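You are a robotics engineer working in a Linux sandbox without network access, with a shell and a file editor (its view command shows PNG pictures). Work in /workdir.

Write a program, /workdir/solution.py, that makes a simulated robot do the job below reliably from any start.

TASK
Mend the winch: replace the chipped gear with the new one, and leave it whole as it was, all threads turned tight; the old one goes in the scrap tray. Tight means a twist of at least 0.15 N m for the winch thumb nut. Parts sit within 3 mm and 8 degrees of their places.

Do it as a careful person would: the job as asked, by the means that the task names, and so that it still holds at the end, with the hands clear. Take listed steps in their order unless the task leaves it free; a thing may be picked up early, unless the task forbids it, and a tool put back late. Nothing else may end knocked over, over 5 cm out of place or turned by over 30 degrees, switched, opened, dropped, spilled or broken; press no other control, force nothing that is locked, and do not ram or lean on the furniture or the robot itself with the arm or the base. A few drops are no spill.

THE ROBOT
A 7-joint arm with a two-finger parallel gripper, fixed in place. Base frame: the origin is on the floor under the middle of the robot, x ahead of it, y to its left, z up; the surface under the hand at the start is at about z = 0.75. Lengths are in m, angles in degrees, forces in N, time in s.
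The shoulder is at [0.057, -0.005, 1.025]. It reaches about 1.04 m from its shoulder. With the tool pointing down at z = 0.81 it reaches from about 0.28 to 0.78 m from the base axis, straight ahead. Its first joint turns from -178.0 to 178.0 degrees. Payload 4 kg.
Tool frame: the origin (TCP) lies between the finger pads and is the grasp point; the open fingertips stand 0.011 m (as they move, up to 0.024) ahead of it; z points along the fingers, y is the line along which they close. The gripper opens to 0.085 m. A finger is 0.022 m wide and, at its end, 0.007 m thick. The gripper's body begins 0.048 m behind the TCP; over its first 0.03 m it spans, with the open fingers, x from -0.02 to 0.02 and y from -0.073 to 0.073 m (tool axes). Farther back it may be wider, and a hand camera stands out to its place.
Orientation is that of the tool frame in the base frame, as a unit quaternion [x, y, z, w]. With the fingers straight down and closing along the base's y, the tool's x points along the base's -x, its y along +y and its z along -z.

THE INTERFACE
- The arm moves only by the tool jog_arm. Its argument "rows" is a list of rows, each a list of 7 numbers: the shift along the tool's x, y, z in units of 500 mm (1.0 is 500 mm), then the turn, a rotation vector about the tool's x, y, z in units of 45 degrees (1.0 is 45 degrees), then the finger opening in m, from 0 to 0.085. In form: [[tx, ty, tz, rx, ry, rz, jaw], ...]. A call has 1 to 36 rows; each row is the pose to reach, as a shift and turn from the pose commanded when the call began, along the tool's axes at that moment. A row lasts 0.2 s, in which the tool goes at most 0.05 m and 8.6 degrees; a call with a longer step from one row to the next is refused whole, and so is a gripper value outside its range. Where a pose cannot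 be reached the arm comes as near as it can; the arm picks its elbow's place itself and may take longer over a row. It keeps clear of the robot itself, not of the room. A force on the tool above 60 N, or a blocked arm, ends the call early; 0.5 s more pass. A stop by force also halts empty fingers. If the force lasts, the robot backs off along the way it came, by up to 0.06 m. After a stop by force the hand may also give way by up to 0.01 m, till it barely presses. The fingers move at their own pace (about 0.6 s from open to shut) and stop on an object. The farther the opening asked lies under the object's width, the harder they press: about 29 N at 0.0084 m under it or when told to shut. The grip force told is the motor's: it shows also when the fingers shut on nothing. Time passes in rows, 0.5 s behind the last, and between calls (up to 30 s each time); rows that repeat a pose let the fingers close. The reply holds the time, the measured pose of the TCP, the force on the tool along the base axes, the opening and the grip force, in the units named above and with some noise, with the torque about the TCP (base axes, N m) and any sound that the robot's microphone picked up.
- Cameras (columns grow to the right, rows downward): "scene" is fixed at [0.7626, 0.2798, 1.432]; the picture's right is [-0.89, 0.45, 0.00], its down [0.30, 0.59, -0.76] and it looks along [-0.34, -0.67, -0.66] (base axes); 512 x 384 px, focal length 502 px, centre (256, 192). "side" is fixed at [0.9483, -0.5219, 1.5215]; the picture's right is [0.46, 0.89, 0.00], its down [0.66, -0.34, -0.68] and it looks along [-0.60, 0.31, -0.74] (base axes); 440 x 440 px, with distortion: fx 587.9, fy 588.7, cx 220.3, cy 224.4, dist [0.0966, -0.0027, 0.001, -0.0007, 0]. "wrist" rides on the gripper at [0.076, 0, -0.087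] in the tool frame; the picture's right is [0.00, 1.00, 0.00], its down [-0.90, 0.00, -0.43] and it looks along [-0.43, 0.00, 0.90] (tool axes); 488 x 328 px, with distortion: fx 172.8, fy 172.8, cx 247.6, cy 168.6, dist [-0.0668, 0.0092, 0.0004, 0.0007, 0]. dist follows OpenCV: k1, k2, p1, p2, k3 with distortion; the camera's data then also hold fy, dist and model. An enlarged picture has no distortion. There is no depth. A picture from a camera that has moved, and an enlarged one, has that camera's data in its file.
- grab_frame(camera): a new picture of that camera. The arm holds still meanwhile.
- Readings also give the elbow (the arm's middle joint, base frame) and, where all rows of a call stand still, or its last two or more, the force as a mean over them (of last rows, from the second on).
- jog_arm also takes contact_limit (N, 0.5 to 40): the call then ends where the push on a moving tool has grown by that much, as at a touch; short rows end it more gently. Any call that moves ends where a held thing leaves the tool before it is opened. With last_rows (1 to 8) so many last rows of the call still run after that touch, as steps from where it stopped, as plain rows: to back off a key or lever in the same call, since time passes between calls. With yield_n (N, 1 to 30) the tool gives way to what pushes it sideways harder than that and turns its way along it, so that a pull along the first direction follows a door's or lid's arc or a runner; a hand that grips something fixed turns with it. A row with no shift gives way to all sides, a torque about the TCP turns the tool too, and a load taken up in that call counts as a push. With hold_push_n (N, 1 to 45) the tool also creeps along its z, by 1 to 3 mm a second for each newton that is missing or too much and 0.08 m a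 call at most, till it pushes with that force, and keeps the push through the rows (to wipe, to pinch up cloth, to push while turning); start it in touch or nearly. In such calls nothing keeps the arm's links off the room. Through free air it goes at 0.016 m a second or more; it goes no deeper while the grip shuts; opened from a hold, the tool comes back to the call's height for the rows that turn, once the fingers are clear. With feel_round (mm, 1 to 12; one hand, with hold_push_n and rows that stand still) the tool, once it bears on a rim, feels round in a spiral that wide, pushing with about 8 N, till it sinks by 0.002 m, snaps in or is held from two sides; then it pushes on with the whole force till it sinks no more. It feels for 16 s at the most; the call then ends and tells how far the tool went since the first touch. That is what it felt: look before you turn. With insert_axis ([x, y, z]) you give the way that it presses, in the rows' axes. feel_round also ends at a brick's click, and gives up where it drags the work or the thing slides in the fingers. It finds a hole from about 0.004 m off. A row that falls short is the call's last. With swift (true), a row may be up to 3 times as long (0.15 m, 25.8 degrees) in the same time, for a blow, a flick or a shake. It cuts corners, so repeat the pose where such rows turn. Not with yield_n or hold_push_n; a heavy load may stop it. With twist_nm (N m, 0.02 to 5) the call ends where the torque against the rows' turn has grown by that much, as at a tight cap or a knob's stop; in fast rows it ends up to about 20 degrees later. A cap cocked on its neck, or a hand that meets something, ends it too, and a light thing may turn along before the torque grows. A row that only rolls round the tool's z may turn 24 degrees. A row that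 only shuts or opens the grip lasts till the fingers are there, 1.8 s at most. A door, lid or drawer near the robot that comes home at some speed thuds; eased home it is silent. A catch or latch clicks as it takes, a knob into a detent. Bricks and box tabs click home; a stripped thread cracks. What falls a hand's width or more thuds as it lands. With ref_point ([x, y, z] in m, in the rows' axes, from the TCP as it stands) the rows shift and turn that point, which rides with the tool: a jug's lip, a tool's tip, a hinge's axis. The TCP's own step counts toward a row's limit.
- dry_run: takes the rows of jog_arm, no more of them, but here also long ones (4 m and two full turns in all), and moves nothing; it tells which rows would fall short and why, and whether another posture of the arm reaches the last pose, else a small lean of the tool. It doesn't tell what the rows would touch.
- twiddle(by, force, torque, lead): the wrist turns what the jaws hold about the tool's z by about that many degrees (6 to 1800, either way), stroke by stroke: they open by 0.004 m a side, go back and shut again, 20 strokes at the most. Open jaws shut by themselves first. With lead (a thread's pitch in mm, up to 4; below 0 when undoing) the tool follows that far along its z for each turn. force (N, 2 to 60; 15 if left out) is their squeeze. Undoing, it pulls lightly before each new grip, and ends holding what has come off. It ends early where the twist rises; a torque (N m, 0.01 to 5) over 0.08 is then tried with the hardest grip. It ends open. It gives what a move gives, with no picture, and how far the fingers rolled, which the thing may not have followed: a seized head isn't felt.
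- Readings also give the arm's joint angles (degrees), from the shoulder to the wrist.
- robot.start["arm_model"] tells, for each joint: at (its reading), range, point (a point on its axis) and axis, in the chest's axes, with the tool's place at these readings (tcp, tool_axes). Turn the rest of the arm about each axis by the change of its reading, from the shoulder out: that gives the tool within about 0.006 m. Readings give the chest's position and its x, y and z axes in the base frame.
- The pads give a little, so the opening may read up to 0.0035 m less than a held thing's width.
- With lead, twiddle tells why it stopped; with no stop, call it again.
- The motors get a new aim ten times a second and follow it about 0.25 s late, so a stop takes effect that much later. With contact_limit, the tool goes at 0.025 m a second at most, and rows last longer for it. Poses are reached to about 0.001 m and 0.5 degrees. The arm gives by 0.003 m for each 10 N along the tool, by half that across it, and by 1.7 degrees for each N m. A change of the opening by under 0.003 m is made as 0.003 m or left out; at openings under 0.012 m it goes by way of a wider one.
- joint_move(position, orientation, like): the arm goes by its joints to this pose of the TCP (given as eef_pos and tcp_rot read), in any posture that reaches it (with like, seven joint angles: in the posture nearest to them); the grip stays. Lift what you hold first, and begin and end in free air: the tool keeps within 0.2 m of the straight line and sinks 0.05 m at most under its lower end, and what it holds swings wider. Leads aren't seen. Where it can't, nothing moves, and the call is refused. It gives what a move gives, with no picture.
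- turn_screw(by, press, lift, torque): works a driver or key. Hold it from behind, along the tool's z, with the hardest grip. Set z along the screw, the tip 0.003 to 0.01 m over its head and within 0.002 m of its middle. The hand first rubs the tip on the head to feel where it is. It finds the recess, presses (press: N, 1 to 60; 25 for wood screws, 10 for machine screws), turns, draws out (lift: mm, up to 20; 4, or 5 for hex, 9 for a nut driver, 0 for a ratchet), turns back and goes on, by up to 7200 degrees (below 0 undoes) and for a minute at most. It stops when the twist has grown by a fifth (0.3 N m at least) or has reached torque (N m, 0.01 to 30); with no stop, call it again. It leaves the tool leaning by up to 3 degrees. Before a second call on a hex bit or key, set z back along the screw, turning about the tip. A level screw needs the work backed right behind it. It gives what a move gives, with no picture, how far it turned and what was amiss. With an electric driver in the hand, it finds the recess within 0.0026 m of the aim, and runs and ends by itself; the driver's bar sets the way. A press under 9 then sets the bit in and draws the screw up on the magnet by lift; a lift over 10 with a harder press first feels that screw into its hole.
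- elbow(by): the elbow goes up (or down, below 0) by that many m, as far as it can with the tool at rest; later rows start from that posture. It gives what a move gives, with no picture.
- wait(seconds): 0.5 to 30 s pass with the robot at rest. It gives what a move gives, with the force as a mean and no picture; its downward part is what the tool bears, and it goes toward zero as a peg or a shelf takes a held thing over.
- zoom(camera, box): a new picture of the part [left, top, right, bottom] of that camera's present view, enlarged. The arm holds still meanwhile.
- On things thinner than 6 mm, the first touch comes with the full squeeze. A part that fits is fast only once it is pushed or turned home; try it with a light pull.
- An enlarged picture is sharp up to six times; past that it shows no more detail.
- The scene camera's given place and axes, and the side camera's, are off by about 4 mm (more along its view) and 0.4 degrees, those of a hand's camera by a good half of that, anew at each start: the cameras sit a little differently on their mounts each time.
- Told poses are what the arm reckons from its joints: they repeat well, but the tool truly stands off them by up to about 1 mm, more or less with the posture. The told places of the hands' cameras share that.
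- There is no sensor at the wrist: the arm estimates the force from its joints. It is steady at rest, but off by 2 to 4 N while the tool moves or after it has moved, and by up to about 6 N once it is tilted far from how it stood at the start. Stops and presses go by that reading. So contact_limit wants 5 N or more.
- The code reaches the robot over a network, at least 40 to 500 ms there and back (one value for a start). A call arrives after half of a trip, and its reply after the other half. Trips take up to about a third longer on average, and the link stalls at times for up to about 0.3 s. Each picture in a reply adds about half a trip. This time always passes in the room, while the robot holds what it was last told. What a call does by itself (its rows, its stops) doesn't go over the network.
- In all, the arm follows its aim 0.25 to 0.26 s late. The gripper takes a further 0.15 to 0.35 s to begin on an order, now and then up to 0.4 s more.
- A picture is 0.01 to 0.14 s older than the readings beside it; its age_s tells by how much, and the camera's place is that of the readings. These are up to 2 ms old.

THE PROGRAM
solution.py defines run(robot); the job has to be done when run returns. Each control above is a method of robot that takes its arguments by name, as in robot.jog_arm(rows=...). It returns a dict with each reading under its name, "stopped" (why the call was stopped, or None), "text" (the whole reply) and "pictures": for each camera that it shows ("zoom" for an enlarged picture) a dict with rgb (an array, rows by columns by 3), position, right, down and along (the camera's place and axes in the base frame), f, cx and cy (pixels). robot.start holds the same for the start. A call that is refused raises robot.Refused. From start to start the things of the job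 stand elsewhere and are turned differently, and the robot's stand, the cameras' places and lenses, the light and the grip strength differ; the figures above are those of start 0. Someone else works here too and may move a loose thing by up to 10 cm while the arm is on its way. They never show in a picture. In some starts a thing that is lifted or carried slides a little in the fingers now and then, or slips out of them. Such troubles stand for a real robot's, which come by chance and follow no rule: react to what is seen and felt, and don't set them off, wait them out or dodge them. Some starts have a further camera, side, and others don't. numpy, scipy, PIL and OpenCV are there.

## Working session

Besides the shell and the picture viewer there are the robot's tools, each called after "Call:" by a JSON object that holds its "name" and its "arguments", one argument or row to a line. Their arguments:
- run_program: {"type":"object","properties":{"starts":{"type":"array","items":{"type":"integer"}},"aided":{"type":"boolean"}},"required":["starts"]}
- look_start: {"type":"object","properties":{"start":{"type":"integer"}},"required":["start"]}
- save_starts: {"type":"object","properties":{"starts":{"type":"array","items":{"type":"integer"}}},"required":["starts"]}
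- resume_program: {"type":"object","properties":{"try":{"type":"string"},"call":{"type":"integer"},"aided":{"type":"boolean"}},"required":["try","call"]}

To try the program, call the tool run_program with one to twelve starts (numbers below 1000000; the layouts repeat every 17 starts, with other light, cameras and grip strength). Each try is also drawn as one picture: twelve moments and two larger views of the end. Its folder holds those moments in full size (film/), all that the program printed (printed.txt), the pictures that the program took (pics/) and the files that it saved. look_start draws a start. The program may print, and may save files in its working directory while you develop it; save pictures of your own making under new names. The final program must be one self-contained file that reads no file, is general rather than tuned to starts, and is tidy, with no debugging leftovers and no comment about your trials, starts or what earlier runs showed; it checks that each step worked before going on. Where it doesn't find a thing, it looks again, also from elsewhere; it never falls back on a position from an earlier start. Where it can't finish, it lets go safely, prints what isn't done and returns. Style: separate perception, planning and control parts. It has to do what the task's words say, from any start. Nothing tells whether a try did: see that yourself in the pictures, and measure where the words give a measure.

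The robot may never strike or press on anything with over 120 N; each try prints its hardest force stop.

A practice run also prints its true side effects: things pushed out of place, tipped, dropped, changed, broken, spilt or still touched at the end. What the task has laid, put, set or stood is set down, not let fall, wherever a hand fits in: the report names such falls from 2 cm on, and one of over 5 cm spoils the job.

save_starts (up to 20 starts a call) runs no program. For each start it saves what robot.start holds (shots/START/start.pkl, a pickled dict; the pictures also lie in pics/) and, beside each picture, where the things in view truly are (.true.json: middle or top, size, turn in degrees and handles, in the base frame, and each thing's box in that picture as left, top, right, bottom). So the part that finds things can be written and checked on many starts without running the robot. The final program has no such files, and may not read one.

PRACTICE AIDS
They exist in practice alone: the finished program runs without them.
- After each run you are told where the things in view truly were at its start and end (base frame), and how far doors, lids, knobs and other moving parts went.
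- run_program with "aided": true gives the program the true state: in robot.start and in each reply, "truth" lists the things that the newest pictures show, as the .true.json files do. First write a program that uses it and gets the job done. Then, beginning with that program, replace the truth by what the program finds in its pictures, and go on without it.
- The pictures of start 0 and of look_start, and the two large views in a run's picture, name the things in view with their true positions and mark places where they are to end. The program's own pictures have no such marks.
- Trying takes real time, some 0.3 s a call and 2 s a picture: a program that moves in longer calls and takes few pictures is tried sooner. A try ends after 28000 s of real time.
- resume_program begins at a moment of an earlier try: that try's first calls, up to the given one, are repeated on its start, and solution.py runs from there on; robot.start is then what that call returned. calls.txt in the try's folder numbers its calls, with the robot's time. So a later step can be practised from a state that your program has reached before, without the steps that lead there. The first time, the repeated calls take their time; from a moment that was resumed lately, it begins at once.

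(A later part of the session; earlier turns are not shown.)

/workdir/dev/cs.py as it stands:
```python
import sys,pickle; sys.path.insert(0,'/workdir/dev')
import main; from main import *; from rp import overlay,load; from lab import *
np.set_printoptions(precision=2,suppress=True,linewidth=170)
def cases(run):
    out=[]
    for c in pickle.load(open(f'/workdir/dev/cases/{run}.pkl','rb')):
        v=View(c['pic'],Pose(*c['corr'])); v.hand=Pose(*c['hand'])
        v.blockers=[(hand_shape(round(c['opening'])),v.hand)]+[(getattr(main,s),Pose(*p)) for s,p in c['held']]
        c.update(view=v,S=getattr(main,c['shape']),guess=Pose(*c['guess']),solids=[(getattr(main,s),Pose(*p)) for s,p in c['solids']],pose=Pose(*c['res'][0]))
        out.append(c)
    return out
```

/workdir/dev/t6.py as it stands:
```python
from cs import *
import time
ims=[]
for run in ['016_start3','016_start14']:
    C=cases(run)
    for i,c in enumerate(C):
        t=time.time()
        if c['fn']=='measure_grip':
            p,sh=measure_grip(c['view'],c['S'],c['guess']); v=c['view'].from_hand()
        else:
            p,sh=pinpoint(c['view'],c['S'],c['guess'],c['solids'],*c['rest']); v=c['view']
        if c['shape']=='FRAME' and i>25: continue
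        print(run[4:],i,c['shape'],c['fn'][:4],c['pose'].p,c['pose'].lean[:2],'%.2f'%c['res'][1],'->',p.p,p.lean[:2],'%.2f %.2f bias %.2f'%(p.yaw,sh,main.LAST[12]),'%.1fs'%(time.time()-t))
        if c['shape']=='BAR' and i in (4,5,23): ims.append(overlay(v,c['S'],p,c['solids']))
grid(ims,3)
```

```bash
cd /workdir; python3 dev/t6.py
```

```text
start3 0 NUT pinp [ 264.77 -545.84  825.92] [0.03 0.08] 0.86 -> [ 264.62 -545.85  825.92] [0.03 0.07] 0.99 0.92 bias 0.13 0.1s
start3 1 NUT meas [  0.78   0.52 -27.12] [ 0.74 -0.07] 0.89 -> [  0.75   0.51 -27.13] [0.8  0.17] -86.04 0.94 bias 0.61 0.2s
start3 2 NUT pinp [ 120.66 -546.26  826.1 ] [0.03 0.08] 0.92 -> [ 120.55 -546.25  826.11] [0.03 0.07] 1.84 0.94 bias 0.26 0.1s
start3 3 NUT meas [  0.35   0.55 -28.1 ] [-0.57 -0.06] 0.92 -> [  0.73   0.52 -27.65] [ 0.2  -0.17] -71.30 0.92 bias 0.29 0.1s
start3 4 BAR pinp [ 192.77 -545.6   816.01] [0.03 0.08] 0.51 -> [ 192.4  -545.94  816.02] [0.03 0.08] 0.44 0.94 bias -0.44 0.2s
start3 5 BAR meas [ -0.46   0.37 -24.71] [-0.02 -0.18] 0.88 -> [ -0.53   0.4  -25.38] [-0.01  0.05] 0.07 0.96 bias -0.21 0.4s
start3 6 DRUM pinp [ 168.4  -546.07  786.05] [0.02 0.08] 0.83 -> [ 168.42 -546.08  786.04] [0.02 0.08] -6.52 0.87 bias 0.02 0.3s
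start3 7 DRUM meas [ -0.82   0.32 -44.33] [-0.28  0.2 ] 0.87 -> [ -0.64   0.32 -43.89] [-0.36  0.45] -6.57 0.87 bias 0.06 1.1s
start3 8 GEAR pinp [ 204.35 -546.13  786.  ] [0.03 0.08] 0.74 -> [ 204.31 -546.13  785.99] [0.03 0.08] 0.45 0.82 bias -0.28 0.4s
start3 9 GEAR meas [ -0.11   0.31 -44.55] [-0.29  0.24] 0.81 -> [ -0.07   0.37 -44.29] [-0.26  0.5 ] -0.50 0.87 bias -0.39 1.3s
start3 10 MOTOR pinp [ 238.55 -545.75  785.95] [0.03 0.08] 0.99 -> [ 238.52 -545.75  785.95] [0.03 0.08] 0.50 0.99 bias 0.10 0.1s
start3 11 GEAR pinp [ 347.01 -444.27  750.01] [0. 0.] 0.85 -> [ 346.96 -444.26  750.01] [-0.  0.] 38.69 0.86 bias -0.20 0.5s
start3 12 FRAME pinp [ 192.36 -545.88  750.41] [0.03 0.08] 0.87 -> [ 192.38 -545.99  750.38] [0.03 0.08] 0.28 0.79 bias -0.12 0.1s
start3 13 GEAR meas [  0.51   0.33 -43.69] [0.22 0.87] 0.86 -> [  0.31   0.3  -44.3 ] [-0.23  0.47] 38.04 0.92 bias -0.45 1.2s
start3 14 FRAME pinp [ 192.57 -545.98  750.55] [0.03 0.08] 0.90 -> [ 192.28 -546.13  750.69] [0.03 0.07] 0.34 0.79 bias -0.37 0.2s
start3 15 GEAR meas [  0.41   0.36 -43.7 ] [0.47 1.11] 0.86 -> [  0.3    0.37 -44.31] [-0.06  0.36] 37.82 0.91 bias -0.43 1.2s
start3 16 GEAR pinp [ 204.65 -546.27  786.54] [0. 0.] 0.86 -> [ 204.65 -546.28  786.53] [0. 0.] 45.08 0.85 bias -0.16 0.4s
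start3 17 DRUM pinp [  36.97 -573.89  750.2 ] [-0.  0.] 0.89 -> [  36.94 -573.91  750.2 ] [-0.  0.] -35.95 0.85 bias 0.00 0.3s
start3 18 FRAME pinp [ 192.16 -546.26  750.47] [0.03 0.08] 0.93 -> [ 192.18 -546.25  750.67] [0.03 0.08] 0.48 0.80 bias -0.17 0.2s
start3 19 DRUM meas [ -1.34   0.4  -44.31] [-0.14 -0.04] 0.84 -> [ -1.2    0.4  -43.88] [-0.37  0.31] -35.82 0.84 bias -0.05 1.2s
start3 20 DRUM pinp [ 168.37 -545.71  786.51] [-0.  0.] 0.84 -> [ 168.38 -545.75  786.5 ] [-0.  0.] -39.89 0.86 bias -0.03 0.3s
start3 21 BAR pinp [ 154.8  -702.65  749.97] [-0.  0.] 0.81 -> [ 154.46 -702.45  749.97] [-0.  0.] -29.49 1.00 bias -0.38 0.5s
start3 22 FRAME pinp [ 192.64 -546.25  750.22] [0.03 0.08] 0.97 -> [ 192.68 -546.26  750.51] [0.03 0.08] 0.48 0.97 bias -0.07 0.1s
start3 23 BAR meas [  0.23   0.54 -22.47] [-0.04  0.02] 0.83 -> [  0.39   0.48 -26.08] [-0.02  0.26] 0.24 0.99 bias -0.35 0.4s
start3 24 FRAME pinp [ 192.64 -546.04  750.08] [0.03 0.08] 0.98 -> [ 192.67 -546.03  750.37] [0.03 0.08] 0.45 0.99 bias 0.02 0.1s
start3 25 BAR meas [  0.2    0.54 -22.16] [-0.04  0.05] 0.85 -> [  0.35   0.48 -26.05] [-0.03  0.25] 0.29 0.99 bias -0.36 0.4s
start3 27 BAR meas [  0.22   0.52 -22.13] [-0.04  0.14] 0.84 -> [  0.38   0.46 -26.11] [-0.05  0.28] 0.34 0.99 bias -0.37 0.4s
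start3 29 BAR meas [  0.19   0.54 -22.31] [-0.05  0.06] 0.84 -> [  0.36   0.49 -26.09] [-0.03  0.3 ] 0.36 0.99 bias -0.34 0.4s
start3 31 BAR meas [  0.16   0.51 -22.13] [-0.05  0.24] 0.85 -> [  0.32   0.46 -26.11] [-0.05  0.29] 0.37 0.99 bias -0.38 0.4s
start3 33 BAR meas [  0.14   0.52 -22.08] [-0.05  0.11] 0.86 -> [  0.3    0.46 -26.1 ] [-0.05  0.27] 0.39 0.99 bias -0.39 0.4s
start3 35 BAR meas [  0.44   0.48 -26.9 ] [-0.07 -2.04] 0.86 -> [  0.38   0.44 -29.63] [-0.05 -0.66] 0.37 0.99 bias -0.36 0.4s
start3 37 BAR meas [  0.67   0.47 -27.25] [-0.08 -3.06] 0.83 -> [  0.56   0.44 -29.76] [-0.07 -1.81] 0.37 0.99 bias -0.35 0.4s
start3 39 BAR meas [  0.98   0.52 -27.36] [-0.09 -4.16] 0.84 -> [  0.75   0.47 -29.81] [-0.08 -2.99] 0.37 0.98 bias -0.35 0.4s
start3 41 BAR meas [  1.12   0.55 -27.59] [-0.1  -4.91] 0.82 -> [  0.89   0.49 -29.95] [-0.08 -3.82] 0.37 0.99 bias -0.32 0.4s
start3 43 BAR meas [  1.24   0.55 -27.8 ] [-0.1  -5.57] 0.83 -> [  1.03   0.5  -30.02] [-0.08 -4.66] 0.42 0.98 bias -0.31 0.4s
start3 45 BAR meas [  2.08   0.51 -30.67] [-0.12 -7.73] 0.80 -> [  1.63   0.44 -32.77] [-0.12 -6.74] 0.41 0.97 bias -0.33 0.4s
start3 46 BAR pinp [149.95  25.2  750.01] [0. 0.] 0.25 -> [150.06  24.89 750.01] [ 0. -0.] 90.63 0.18 bias 0.02 0.4s
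start14 0 NUT pinp [ 263.59 -496.08  825.51] [0.05 0.08] 0.85 -> [ 263.43 -496.05  825.52] [0.05 0.08] -1.31 0.88 bias 0.33 0.1s
start14 1 NUT meas [  0.54   0.48 -27.61] [0.88 0.07] 0.89 -> [  0.39   0.46 -27.74] [0.68 0.2 ] -89.53 0.94 bias 0.67 0.2s
start14 2 NUT pinp [ 119.32 -495.97  825.71] [0.05 0.08] 0.94 -> [ 119.21 -495.97  825.71] [0.05 0.08] 0.08 0.95 bias 0.31 0.1s
start14 3 NUT meas [  1.26   0.51 -27.26] [ 1.19 -0.32] 0.90 -> [  1.12   0.48 -27.48] [ 1.21 -0.16] -71.99 0.97 bias 0.72 0.1s
start14 4 BAR pinp [ 191.59 -495.8   815.62] [0.05 0.08] 0.51 -> [ 191.22 -496.02  815.61] [0.05 0.08] -0.07 0.95 bias -0.37 0.2s
start14 5 BAR meas [  1.28   0.33 -24.68] [-0.02 -0.43] 0.94 -> [  1.22   0.33 -25.15] [-0.01  0.07] 0.27 0.98 bias -0.13 0.4s
start14 6 DRUM pinp [ 167.31 -495.81  785.65] [0.04 0.09] 0.87 -> [ 167.32 -495.82  785.64] [0.04 0.09] -6.98 0.88 bias -0.02 0.3s
start14 7 DRUM meas [  0.36   0.64 -44.9 ] [0.31 0.31] 0.84 -> [  0.71   0.68 -44.3 ] [0.43 0.34] -6.65 0.83 bias -0.03 1.1s
start14 8 DRUM meas [  0.4    0.66 -44.88] [0.39 0.22] 0.84 -> [  0.72   0.72 -44.27] [0.53 0.4 ] -6.65 0.86 bias -0.04 1.2s
start14 9 DRUM meas [  0.37   0.69 -44.88] [0.47 0.32] 0.83 -> [  0.73   0.72 -44.25] [0.54 0.39] -6.65 0.84 bias -0.03 1.1s
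start14 10 GEAR pinp [ 202.93 -496.04  785.6 ] [0.05 0.08] 0.75 -> [ 202.9  -496.03  785.59] [0.05 0.08] 0.01 0.82 bias -0.23 0.4s
start14 11 GEAR meas [  1.11   0.39 -43.89] [-0.03 -0.15] 0.80 -> [  1.11   0.4  -43.84] [-0.09 -0.17] -0.27 0.89 bias -0.43 1.3s
start14 12 MOTOR pinp [ 237.39 -496.14  785.55] [0.05 0.08] 0.99 -> [ 237.35 -496.13  785.54] [0.05 0.08] -0.04 0.99 bias 0.08 0.1s
start14 13 GEAR pinp [ 344.46 -391.38  749.61] [0. 0.] 0.89 -> [ 344.42 -391.38  749.61] [0. 0.] 5.54 0.87 bias -0.16 0.5s
start14 14 MOTOR pinp [ 237.59 -496.39  785.55] [0.05 0.08] 0.99 -> [ 237.57 -496.39  785.55] [0.05 0.08] 0.00 0.99 bias 0.12 0.2s
start14 15 GEAR pinp [ 384.17 -457.91  749.61] [0. 0.] 0.88 -> [ 384.13 -457.9   749.61] [0. 0.] 7.39 0.89 bias -0.19 0.5s
start14 16 FRAME pinp [ 191.59 -495.88  750.19] [0.05 0.08] 0.91 -> [ 191.22 -496.13  750.21] [0.05 0.08] -0.11 0.83 bias -0.29 0.1s
start14 17 GEAR meas [  0.4    0.44 -44.45] [0.13 1.06] 0.86 -> [  0.34   0.42 -44.9 ] [-0.06  0.32] 7.35 0.92 bias -0.37 1.3s
start14 18 FRAME pinp [ 191.74 -495.72  750.34] [0.05 0.08] 0.93 -> [ 191.49 -495.95  750.49] [0.05 0.08] -0.12 0.84 bias -0.16 0.2s
start14 19 GEAR meas [  0.35   0.71 -44.42] [0.87 0.93] 0.86 -> [  0.28   0.71 -44.87] [0.69 0.25] 7.79 0.90 bias -0.33 1.3s
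start14 20 FRAME pinp [ 191.52 -495.76  750.21] [0.05 0.08] 0.96 -> [ 191.28 -495.98  750.42] [0.05 0.08] -0.11 0.91 bias -0.14 0.1s
start14 21 GEAR meas [  0.41   0.83 -44.35] [1.08 0.7 ] 0.88 -> [  0.37   0.82 -44.69] [0.94 0.15] 7.98 0.90 bias -0.35 1.2s
start14 22 GEAR pinp [ 203.26 -496.08  786.2 ] [0. 0.] 0.85 -> [ 203.24 -496.09  786.19] [0. 0.] 15.78 0.87 bias -0.18 0.4s
start14 23 DRUM pinp [ 190.27 -614.15  749.61] [0. 0.] 0.90 -> [ 190.25 -614.16  749.61] [-0.  0.] -6.42 0.88 bias 0.13 0.4s
start14 24 FRAME pinp [ 191.07 -495.86  750.19] [0.05 0.08] 0.93 -> [ 191.1  -496.01  750.32] [0.05 0.08] -0.07 0.80 bias -0.09 0.2s
start14 25 DRUM meas [  1.57   0.66 -44.39] [0.46 0.15] 0.89 -> [  1.88   0.7  -43.86] [0.57 0.21] 8.01 0.88 bias 0.03 1.0s
start14 26 DRUM pinp [ 167.38 -496.15  786.23] [-0.  0.] 0.89 -> [ 167.41 -496.19  786.23] [0. 0.] 14.58 0.87 bias 0.08 0.3s
start14 27 BAR pinp [ -31.36 -470.69  749.61] [0. 0.] 0.82 -> [ -31.36 -470.61  749.61] [0. 0.] -59.47 1.00 bias -0.33 0.5s
start14 29 BAR meas [  0.55   0.55 -23.48] [-0.05 -0.48] 0.84 -> [  0.57   0.43 -25.91] [-0.03  0.27] 0.09 0.99 bias -0.31 0.4s
start14 31 BAR meas [  0.7    0.55 -24.  ] [-0.06 -1.28] 0.85 -> [  0.6    0.46 -25.9 ] [-0.05 -0.02] 0.00 0.98 bias -0.28 0.4s
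start14 33 BAR meas [  0.89   0.5  -24.39] [-0.07 -2.44] 0.84 -> [  0.68   0.42 -26.01] [-0.06 -1.16] -0.03 0.99 bias -0.28 0.4s
start14 35 BAR meas [  0.97   0.49 -24.4 ] [-0.08 -2.93] 0.85 -> [  0.75   0.41 -26.1 ] [-0.06 -1.77] -0.01 0.99 bias -0.27 0.4s
start14 37 BAR meas [  1.11   0.54 -24.58] [-0.09 -3.71] 0.86 -> [  0.84   0.46 -26.18] [-0.08 -2.57] -0.01 0.98 bias -0.26 0.4s
start14 39 BAR meas [  1.15   0.51 -24.4 ] [-0.1  -4.34] 0.85 -> [  0.87   0.43 -26.3 ] [-0.1  -3.46] 0.03 0.98 bias -0.26 0.4s
start14 41 BAR meas [  1.24   0.53 -24.58] [-0.11 -4.9 ] 0.85 -> [  1.01   0.45 -26.28] [-0.09 -4.24] 0.01 0.99 bias -0.27 0.4s
start14 43 BAR meas [  1.21   0.49 -24.75] [-0.12 -5.34] 0.85 -> [  1.01   0.41 -26.45] [-0.11 -4.72] 0.03 0.98 bias -0.27 0.4s
start14 45 BAR meas [  1.29   0.51 -24.74] [-0.14 -5.47] 0.85 -> [  1.05   0.43 -26.41] [-0.11 -4.86] 0.01 0.97 bias -0.24 0.4s
start14 47 BAR meas [  1.28   0.48 -24.89] [-0.14 -5.52] 0.85 -> [  1.07   0.39 -26.43] [-0.13 -4.97] -0.01 0.98 bias -0.23 0.4s
start14 49 BAR meas [  1.32   0.49 -24.91] [-0.15 -5.77] 0.85 -> [  1.08   0.41 -26.5 ] [-0.14 -5.21] -0.02 0.97 bias -0.25 0.4s
start14 51 BAR meas [  1.33   0.49 -24.91] [-0.16 -5.94] 0.84 -> [  1.13   0.41 -26.5 ] [-0.15 -5.4 ] -0.01 0.98 bias -0.24 0.4s
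start14 53 BAR meas [  1.33   0.47 -25.05] [-0.17 -6.1 ] 0.85 -> [  1.11   0.39 -26.54] [-0.15 -5.64] -0.01 0.98 bias -0.26 0.4s
start14 55 BAR meas [  1.38   0.48 -25.03] [-0.18 -6.24] 0.86 -> [  2.52   0.45 -25.  ] [-0.15 -6.06] -0.03 0.91 bias -0.18 0.4s
start14 57 BAR meas [  1.38   0.49 -25.07] [-0.19 -6.4 ] 0.85 -> [  1.14   0.41 -26.61] [-0.16 -5.92] -0.04 0.98 bias -0.25 0.4s
start14 58 BAR meas [  1.28   0.44 -25.88] [-0.2  -5.75] 0.92 -> [  1.26   0.44 -26.52] [-0.17 -5.97] -0.03 1.00 bias -0.14 0.4s
```

```bash
cd /workdir; cat runs/017_start14/solution.py | tail -60; cat runs/017_start14/printed.txt | head -120
```

```text
import numpy as np
from scipy.spatial.transform import Rotation as R
def run(robot):
    np.set_printoptions(precision=2,suppress=True,linewidth=200)
    def jog(tag,v,n=1,jaw=0.04,**kw):
        r=robot.jog_arm(rows=[[*(np.array(v[:3])/500),*(np.array(v[3:])/45),jaw]]*n,**kw)
        M=R.from_quat(r['tcp_rot'])
        d=M0.inv().apply(np.array(r['eef_pos'])-p0)*1000; a=(M0.inv()*M).as_rotvec(degrees=True)
        tot[:]+=v
        print(tag,'cmd',tot,'got',d,a,'err',d-tot[:3],a-tot[3:],'%.1f'%r['time']); return r
    M0=R.from_quat(robot.start['tcp_rot']); p0=np.array(robot.start['eef_pos']); tot=np.zeros(6)
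    r=jog('0',[0,0,40,0,0,0],3); M0=R.from_quat(r['tcp_rot']); p0=np.array(r['eef_pos']); tot=np.zeros(6)
    for i in range(2): jog('zero',[0]*6)
    for i in range(12): jog('x',[0.2,0,0,0,0,0])
    for i in range(6): jog('-x',[-0.2,0,0,0,0,0])
    for i in range(2): jog('zero',[0]*6,3)
    for i in range(10): jog('yaw',[0,0,0,0,0,0.1])
    for i in range(10): jog('pitch',[0,0,0,0,0.1,0])
    for i in range(8): jog('y3',[0,0.2,0,0,0,0],3)
    for i in range(8): jog('z',[0,0,2,0,0,0])
    for i in range(3): jog('jaw',[0]*6,1,0.05+0.01*i)
    for i in range(8): jog('zx',[0.2,0,3,0,0,0])
    for i in range(6): jog('zc',[0,0,3,0,0,0],contact_limit=8)
    for i in range(6): jog('ref',[0.2,0,0,0,0,0],yield_n=20)
0 cmd [ 0.  0. 40.  0.  0.  0.] got [-0.1  0.4 40.5] [-0.34  0.    0.  ] err [-0.1  0.4  0.5] [-0.34  0.    0.  ] 1.2
zero cmd [0. 0. 0. 0. 0. 0.] got [ 0.  -0.1 -0.2] [0.11 0.   0.  ] err [ 0.  -0.1 -0.2] [0.11 0.   0.  ] 1.9
zero cmd [0. 0. 0. 0. 0. 0.] got [ 0.  -0.1 -0.2] [0.11 0.   0.  ] err [ 0.  -0.1 -0.2] [0.11 0.   0.  ] 2.7
x cmd [0.2 0.  0.  0.  0.  0. ] got [ 0.  -0.1 -0.1] [0. 0. 0.] err [-0.2 -0.1 -0.1] [0. 0. 0.] 3.4
x cmd [0.4 0.  0.  0.  0.  0. ] got [ 0.  -0.1 -0.2] [0.11 0.   0.  ] err [-0.4 -0.1 -0.2] [0.11 0.   0.  ] 4.2
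x cmd [0.6 0.  0.  0.  0.  0. ] got [ 0.  -0.1 -0.1] [0.11 0.   0.  ] err [-0.6 -0.1 -0.1] [0.11 0.   0.  ] 4.9
x cmd [0.8 0.  0.  0.  0.  0. ] got [ 1.5  0.  -0.4] [0. 0. 0.] err [ 0.7  0.  -0.4] [0. 0. 0.] 5.7
x cmd [1. 0. 0. 0. 0. 0.] got [ 1.3  0.  -0.5] [0.11 0.   0.  ] err [ 0.3  0.  -0.5] [0.11 0.   0.  ] 6.4
x cmd [1.2 0.  0.  0.  0.  0. ] got [ 1.3  0.  -0.4] [0.11 0.   0.  ] err [ 0.1  0.  -0.4] [0.11 0.   0.  ] 7.2
x cmd [1.4 0.  0.  0.  0.  0. ] got [ 1.3  0.  -0.4] [0.11 0.   0.  ] err [-0.1  0.  -0.4] [0.11 0.   0.  ] 8.0
x cmd [1.6 0.  0.  0.  0.  0. ] got [ 1.3  0.  -0.5] [0.11 0.   0.  ] err [-0.3  0.  -0.5] [0.11 0.   0.  ] 8.7
x cmd [1.8 0.  0.  0.  0.  0. ] got [ 1.3  0.  -0.4] [0.11 0.   0.  ] err [-0.5  0.  -0.4] [0.11 0.   0.  ] 9.5
x cmd [2. 0. 0. 0. 0. 0.] got [ 2.3 -0.6 -0.4] [0.11 0.   0.  ] err [ 0.3 -0.6 -0.4] [0.11 0.   0.  ] 10.2
x cmd [2.2 0.  0.  0.  0.  0. ] got [ 2.2 -0.6 -0.3] [0. 0. 0.] err [-0.  -0.6 -0.3] [0. 0. 0.] 11.0
x cmd [2.4 0.  0.  0.  0.  0. ] got [ 2.2 -0.6 -0.4] [0.11 0.   0.  ] err [-0.2 -0.6 -0.4] [0.11 0.   0.  ] 11.7
-x cmd [2.2 0.  0.  0.  0.  0. ] got [ 2.2 -0.6 -0.3] [0.11 0.   0.  ] err [-0.  -0.6 -0.3] [0.11 0.   0.  ] 12.5
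-x cmd [2. 0. 0. 0. 0. 0.] got [ 2.2 -0.6 -0.3] [0.11 0.   0.  ] err [ 0.2 -0.6 -0.3] [0.11 0.   0.  ] 13.2
-x cmd [1.8 0.  0.  0.  0.  0. ] got [ 2.2 -0.6 -0.3] [0.11 0.   0.  ] err [ 0.4 -0.6 -0.3] [0.11 0.   0.  ] 14.0
-x cmd [1.6 0.  0.  0.  0.  0. ] got [ 1.4  0.1 -0.3] [0.11 0.   0.  ] err [-0.2  0.1 -0.3] [0.11 0.   0.  ] 14.7
-x cmd [1.4 0.  0.  0.  0.  0. ] got [ 1.5  0.  -0.4] [0.11 0.   0.  ] err [ 0.1  0.  -0.4] [0.11 0.   0.  ] 15.5
-x cmd [1.2 0.  0.  0.  0.  0. ] got [ 1.5  0.  -0.3] [0.11 0.   0.  ] err [ 0.3  0.  -0.3] [0.11 0.   0.  ] 16.2
zero cmd [1.2 0.  0.  0.  0.  0. ] got [ 1.5  0.  -0.3] [0.11 0.   0.  ] err [ 0.3  0.  -0.3] [0.11 0.   0.  ] 17.4
zero cmd [1.2 0.  0.  0.  0.  0. ] got [ 1.5  0.  -0.3] [0.11 0.   0.  ] err [ 0.3  0.  -0.3] [0.11 0.   0.  ] 18.6
yaw cmd [1.2 0.  0.  0.  0.  0.1] got [ 1.5  0.  -0.3] [0.11 0.   0.  ] err [ 0.3  0.  -0.3] [ 0.11  0.   -0.1 ] 19.3
yaw cmd [1.2 0.  0.  0.  0.  0.2] got [ 1.5  0.  -0.3] [0.11 0.   0.  ] err [ 0.3  0.  -0.3] [ 0.11  0.   -0.2 ] 20.1
yaw cmd [1.2 0.  0.  0.  0.  0.3] got [ 1.5  0.  -0.3] [0.11 0.   0.  ] err [ 0.3  0.  -0.3] [ 0.11  0.   -0.3 ] 20.8
yaw cmd [1.2 0.  0.  0.  0.  0.4] got [ 1.5  0.  -0.3] [ 0.   -0.    0.46] err [ 0.3  0.  -0.3] [ 0.   -0.    0.06] 21.6
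yaw cmd [1.2 0.  0.  0.  0.  0.5] got [ 1.5  0.  -0.3] [ 0.11 -0.    0.46] err [ 0.3  0.  -0.3] [ 0.11 -0.   -0.04] 22.3
yaw cmd [1.2 0.  0.  0.  0.  0.6] got [ 1.5  0.  -0.3] [ 0.11 -0.    0.46] err [ 0.3  0.  -0.3] [ 0.11 -0.   -0.14] 23.1
yaw cmd [1.2 0.  0.  0.  0.  0.7] got [ 1.5  0.  -0.3] [ 0.   -0.    0.46] err [ 0.3  0.  -0.3] [ 0.   -0.   -0.24] 23.8
yaw cmd [1.2 0.  0.  0.  0.  0.8] got [ 1.5  0.  -0.3] [ 0.11 -0.    0.46] err [ 0.3  0.  -0.3] [ 0.11 -0.   -0.34] 24.6
yaw cmd [1.2 0.  0.  0.  0.  0.9] got [ 1.5  0.  -0.3] [ 0.   -0.    1.03] err [ 0.3  0.  -0.3] [ 0.   -0.    0.13] 25.4
yaw cmd [1.2 0.  0.  0.  0.  1. ] got [ 1.5  0.  -0.3] [ 0.   -0.    1.03] err [ 0.3  0.  -0.3] [ 0.   -0.    0.03] 26.1
pitch cmd [1.2 0.  0.  0.  0.1 1. ] got [ 1.5  0.  -0.3] [ 0.   -0.    1.03] err [ 0.3  0.  -0.3] [ 0.   -0.1   0.03] 26.9
pitch cmd [1.2 0.  0.  0.  0.2 1. ] got [ 1.3  0.1 -0.4] [0.46 0.46 1.03] err [ 0.1  0.1 -0.4] [0.46 0.26 0.03] 27.6
pitch cmd [1.2 0.  0.  0.  0.3 1. ] got [ 1.4  0.1 -0.4] [0.46 0.34 1.03] err [ 0.2  0.1 -0.4] [0.46 0.04 0.03] 28.4
pitch cmd [1.2 0.  0.  0.  0.4 1. ] got [ 1.4  0.1 -0.3] [0.46 0.34 1.03] err [ 0.2  0.1 -0.3] [ 0.46 -0.06  0.03] 29.1
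pitch cmd [1.2 0.  0.  0.  0.5 1. ] got [ 1.4  0.1 -0.3] [0.46 0.34 1.03] err [ 0.2  0.1 -0.3] [ 0.46 -0.16  0.03] 30.0
pitch cmd [1.2 0.  0.  0.  0.6 1. ] got [ 1.4  0.1 -0.3] [0.46 0.34 1.03] err [ 0.2  0.1 -0.3] [ 0.46 -0.26  0.03] 30.8
pitch cmd [1.2 0.  0.  0.  0.7 1. ] got [ 1.4  0.1 -0.3] [0.46 0.34 1.03] err [ 0.2  0.1 -0.3] [ 0.46 -0.36  0.03] 31.5
pitch cmd [1.2 0.  0.  0.  0.8 1. ] got [ 1.2  -0.9  -0.61] [0.46 0.91 1.03] err [-0.   -0.9  -0.61] [0.46 0.11 0.03] 32.3
pitch cmd [1.2 0.  0.  0.  0.9 1. ] got [ 1.1 -0.5 -0.6] [0.34 0.8  1.03] err [-0.1 -0.5 -0.6] [ 0.34 -0.1   0.03] 33.0
pitch cmd [1.2 0.  0.  0.  1.  1. ] got [ 1.1 -0.5 -0.6] [0.46 0.8  1.03] err [-0.1 -0.5 -0.6] [ 0.46 -0.2   0.03] 33.8
y3 cmd [1.2 0.2 0.  0.  1.  1. ] got [ 1.1 -0.5 -0.5] [0.34 0.8  1.03] err [-0.1 -0.7 -0.5] [ 0.34 -0.2   0.03] 34.9
y3 cmd [1.2 0.4 0.  0.  1.  1. ] got [ 1.1 -0.5 -0.6] [0.34 0.8  1.03] err [-0.1 -0.9 -0.6] [ 0.34 -0.2   0.03] 36.1
y3 cmd [1.2 0.6 0.  0.  1.  1. ] got [ 1.6  0.7 -0.5] [0.46 0.8  1.03] err [ 0.4  0.1 -0.5] [ 0.46 -0.2   0.03] 37.2
y3 cmd [1.2 0.8 0.  0.  1.  1. ] got [ 1.6  0.7 -0.4] [0.34 0.8  1.03] err [ 0.4 -0.1 -0.4] [ 0.34 -0.2   0.03] 38.4
y3 cmd [1.2 1.  0.  0.  1.  1. ] got [ 1.6  0.7 -0.5] [0.34 0.8  1.03] err [ 0.4 -0.3 -0.5] [ 0.34 -0.2   0.03] 39.6
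y3 cmd [1.2 1.2 0.  0.  1.  1. ] got [ 1.    1.3  -0.59] [0.46 0.8  1.03] err [-0.2   0.1  -0.59] [ 0.46 -0.2   0.03] 40.7
y3 cmd [1.2 1.4 0.  0.  1.  1. ] got [ 1.    1.2  -0.49] [0.34 0.8  1.03] err [-0.2  -0.2  -0.49] [ 0.34 -0.2   0.03] 41.9
y3 cmd [1.2 1.6 0.  0.  1.  1. ] got [ 1.    1.2  -0.59] [0.34 0.8  1.03] err [-0.2  -0.4  -0.59] [ 0.34 -0.2   0.03] 43.0
z cmd [1.2 1.6 2.  0.  1.  1. ] got [1.6  1.99 0.91] [0.34 0.8  1.03] err [ 0.4   0.39 -1.09] [ 0.34 -0.2   0.03] 43.8
z cmd [1.2 1.6 4.  0.  1.  1. ] got [1.7  1.38 3.51] [0.34 0.8  1.03] err [ 0.5  -0.22 -0.49] [ 0.34 -0.2   0.03] 44.5
z cmd [1.2 1.6 6.  0.  1.  1. ] got [1.7  1.57 5.81] [0.34 0.8  1.03] err [ 0.5  -0.03 -0.19] [ 0.34 -0.2   0.03] 45.3
z cmd [1.2 1.6 8.  0.  1.  1. ] got [1.6  1.55 7.61] [0.34 0.8  1.03] err [ 0.4  -0.05 -0.39] [ 0.34 -0.2   0.03] 46.0
z cmd [ 1.2  1.6 10.   0.   1.   1. ] got [1.4  1.54 9.31] [0.34 0.8  1.03] err [ 0.2  -0.06 -0.69] [ 0.34 -0.2   0.03] 46.8
z cmd [ 1.2  1.6 12.   0.   1.   1. ] got [ 1.4   1.53 11.51] [0.34 0.8  1.03] err [ 0.2  -0.07 -0.49] [ 0.34 -0.2   0.03] 47.5
z cmd [ 1.2  1.6 14.   0.   1.   1. ] got [ 1.7   1.32 13.41] [0.46 0.8  1.03] err [ 0.5  -0.28 -0.59] [ 0.46 -0.2   0.03] 48.3
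z cmd [ 1.2  1.6 16.   0.   1.   1. ] got [ 1.5   1.61 15.61] [0.34 0.8  1.03] err [ 0.3   0.01 -0.39] [ 0.34 -0.2   0.03] 49.1
jaw cmd [ 1.2  1.6 16.   0.   1.   1. ] got [ 1.5   1.61 15.61] [0.34 0.8  1.03] err [ 0.3   0.01 -0.39] [ 0.34 -0.2   0.03] 50.2
jaw cmd [ 1.2  1.6 16.   0.   1.   1. ] got [ 1.5   1.61 15.61] [0.34 0.8  1.03] err [ 0.3   0.01 -0.39] [ 0.34 -0.2   0.03] 51.4
jaw cmd [ 1.2  1.6 16.   0.   1.   1. ] got [ 1.5   1.61 15.61] [0.34 0.8  1.03] err [ 0.3   0.01 -0.39] [ 0.34 -0.2   0.03] 52.5
zx cmd [ 1.4  1.6 19.   0.   1.   1. ] got [ 1.6   1.49 18.31] [0.34 0.8  1.03] err [ 0.2  -0.11 -0.69] [ 0.34 -0.2   0.03] 53.8
zx cmd [ 1.6  1.6 22.   0.   1.   1. ] got [ 1.5   1.37 21.51] [0.34 0.8  1.03] err [-0.1  -0.23 -0.49] [ 0.34 -0.2   0.03] 54.5
zx cmd [ 1.8  1.6 25.   0.   1.   1. ] got [ 2.5   1.55 24.21] [0.34 0.8  1.15] err [ 0.7  -0.05 -0.79] [ 0.34 -0.2   0.15] 55.3
zx cmd [ 2.   1.6 28.   0.   1.   1. ] got [ 2.3   1.34 27.41] [0.34 0.8  1.15] err [ 0.3  -0.26 -0.59] [ 0.34 -0.2   0.15] 56.0
zx cmd [ 2.2  1.6 31.   0.   1.   1. ] got [ 2.7   1.22 30.41] [0.34 0.8  1.03] err [ 0.5  -0.38 -0.59] [ 0.34 -0.2   0.03] 56.8
zx cmd [ 2.4  1.6 34.   0.   1.   1. ] got [ 2.6   1.3  33.11] [0.34 0.8  1.15] err [ 0.2  -0.3  -0.89] [ 0.34 -0.2   0.15] 57.5
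zx cmd [ 2.6  1.6 37.   0.   1.   1. ] got [ 3.5   0.78 36.21] [0.34 0.8  1.15] err [ 0.9  -0.82 -0.79] [ 0.34 -0.2   0.15] 58.3
zx cmd [ 2.8  1.6 40.   0.   1.   1. ] got [ 3.5   0.56 39.2 ] [0.34 0.8  1.15] err [ 0.7  -1.04 -0.8 ] [ 0.34 -0.2   0.15] 59.1
zc cmd [ 2.8  1.6 43.   0.   1.   1. ] got [ 4.1   1.34 43.11] [0.34 0.8  1.15] err [ 1.3  -0.26  0.11] [ 0.34 -0.2   0.15] 59.8
zc cmd [ 2.8  1.6 46.   0.   1.   1. ] got [ 4.1   1.13 45.21] [0.34 0.8  1.15] err [ 1.3  -0.47 -0.79] [ 0.34 -0.2   0.15] 60.6
zc cmd [ 2.8  1.6 49.   0.   1.   1. ] got [ 4.1   1.21 48.91] [0.34 0.91 1.15] err [ 1.3  -0.39 -0.09] [ 0.34 -0.09  0.15] 61.3
zc cmd [ 2.8  1.6 52.   0.   1.   1. ] got [ 4.3   0.99 51.21] [0.34 0.8  1.15] err [ 1.5  -0.61 -0.79] [ 0.34 -0.2   0.15] 62.1
zc cmd [ 2.8  1.6 55.   0.   1.   1. ] got [ 4.3   0.47 54.9 ] [0.34 0.8  1.15] err [ 1.5  -1.13 -0.1 ] [ 0.34 -0.2   0.15] 62.8
zc cmd [ 2.8  1.6 58.   0.   1.   1. ] got [ 4.2   0.76 57.31] [0.34 0.8  1.15] err [ 1.4  -0.84 -0.69] [ 0.34 -0.2   0.15] 63.6
ref cmd [ 3.   1.6 58.   0.   1.   1. ] got [ 4.2   0.76 57.41] [0.34 0.8  1.03] err [ 1.2  -0.84 -0.59] [ 0.34 -0.2   0.03] 64.3
ref cmd [ 3.2  1.6 58.   0.   1.   1. ] got [ 4.2   0.76 57.41] [0.34 0.8  1.15] err [ 1.   -0.84 -0.59] [ 0.34 -0.2   0.15] 65.1
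ref cmd [ 3.4  1.6 58.   0.   1.   1. ] got [ 4.2   0.76 57.41] [0.34 0.8  1.15] err [ 0.8  -0.84 -0.59] [ 0.34 -0.2   0.15] 65.8
ref cmd [ 3.6  1.6 58.   0.   1.   1. ] got [ 4.8   1.56 57.31] [0.34 0.8  1.15] err [ 1.2  -0.04 -0.69] [ 0.34 -0.2   0.15] 66.6
ref cmd [ 3.8  1.6 58.   0.   1.   1. ] got [ 4.7   1.46 57.11] [0.34 0.8  1.15] err [ 0.9  -0.14 -0.89] [ 0.34 -0.2   0.15] 67.4
ref cmd [ 4.   1.6 58.   0.   1.   1. ] got [ 4.7   1.46 57.21] [0.34 0.8  1.15] err [ 0.7  -0.14 -0.79] [ 0.34 -0.2   0.15] 68.1
```

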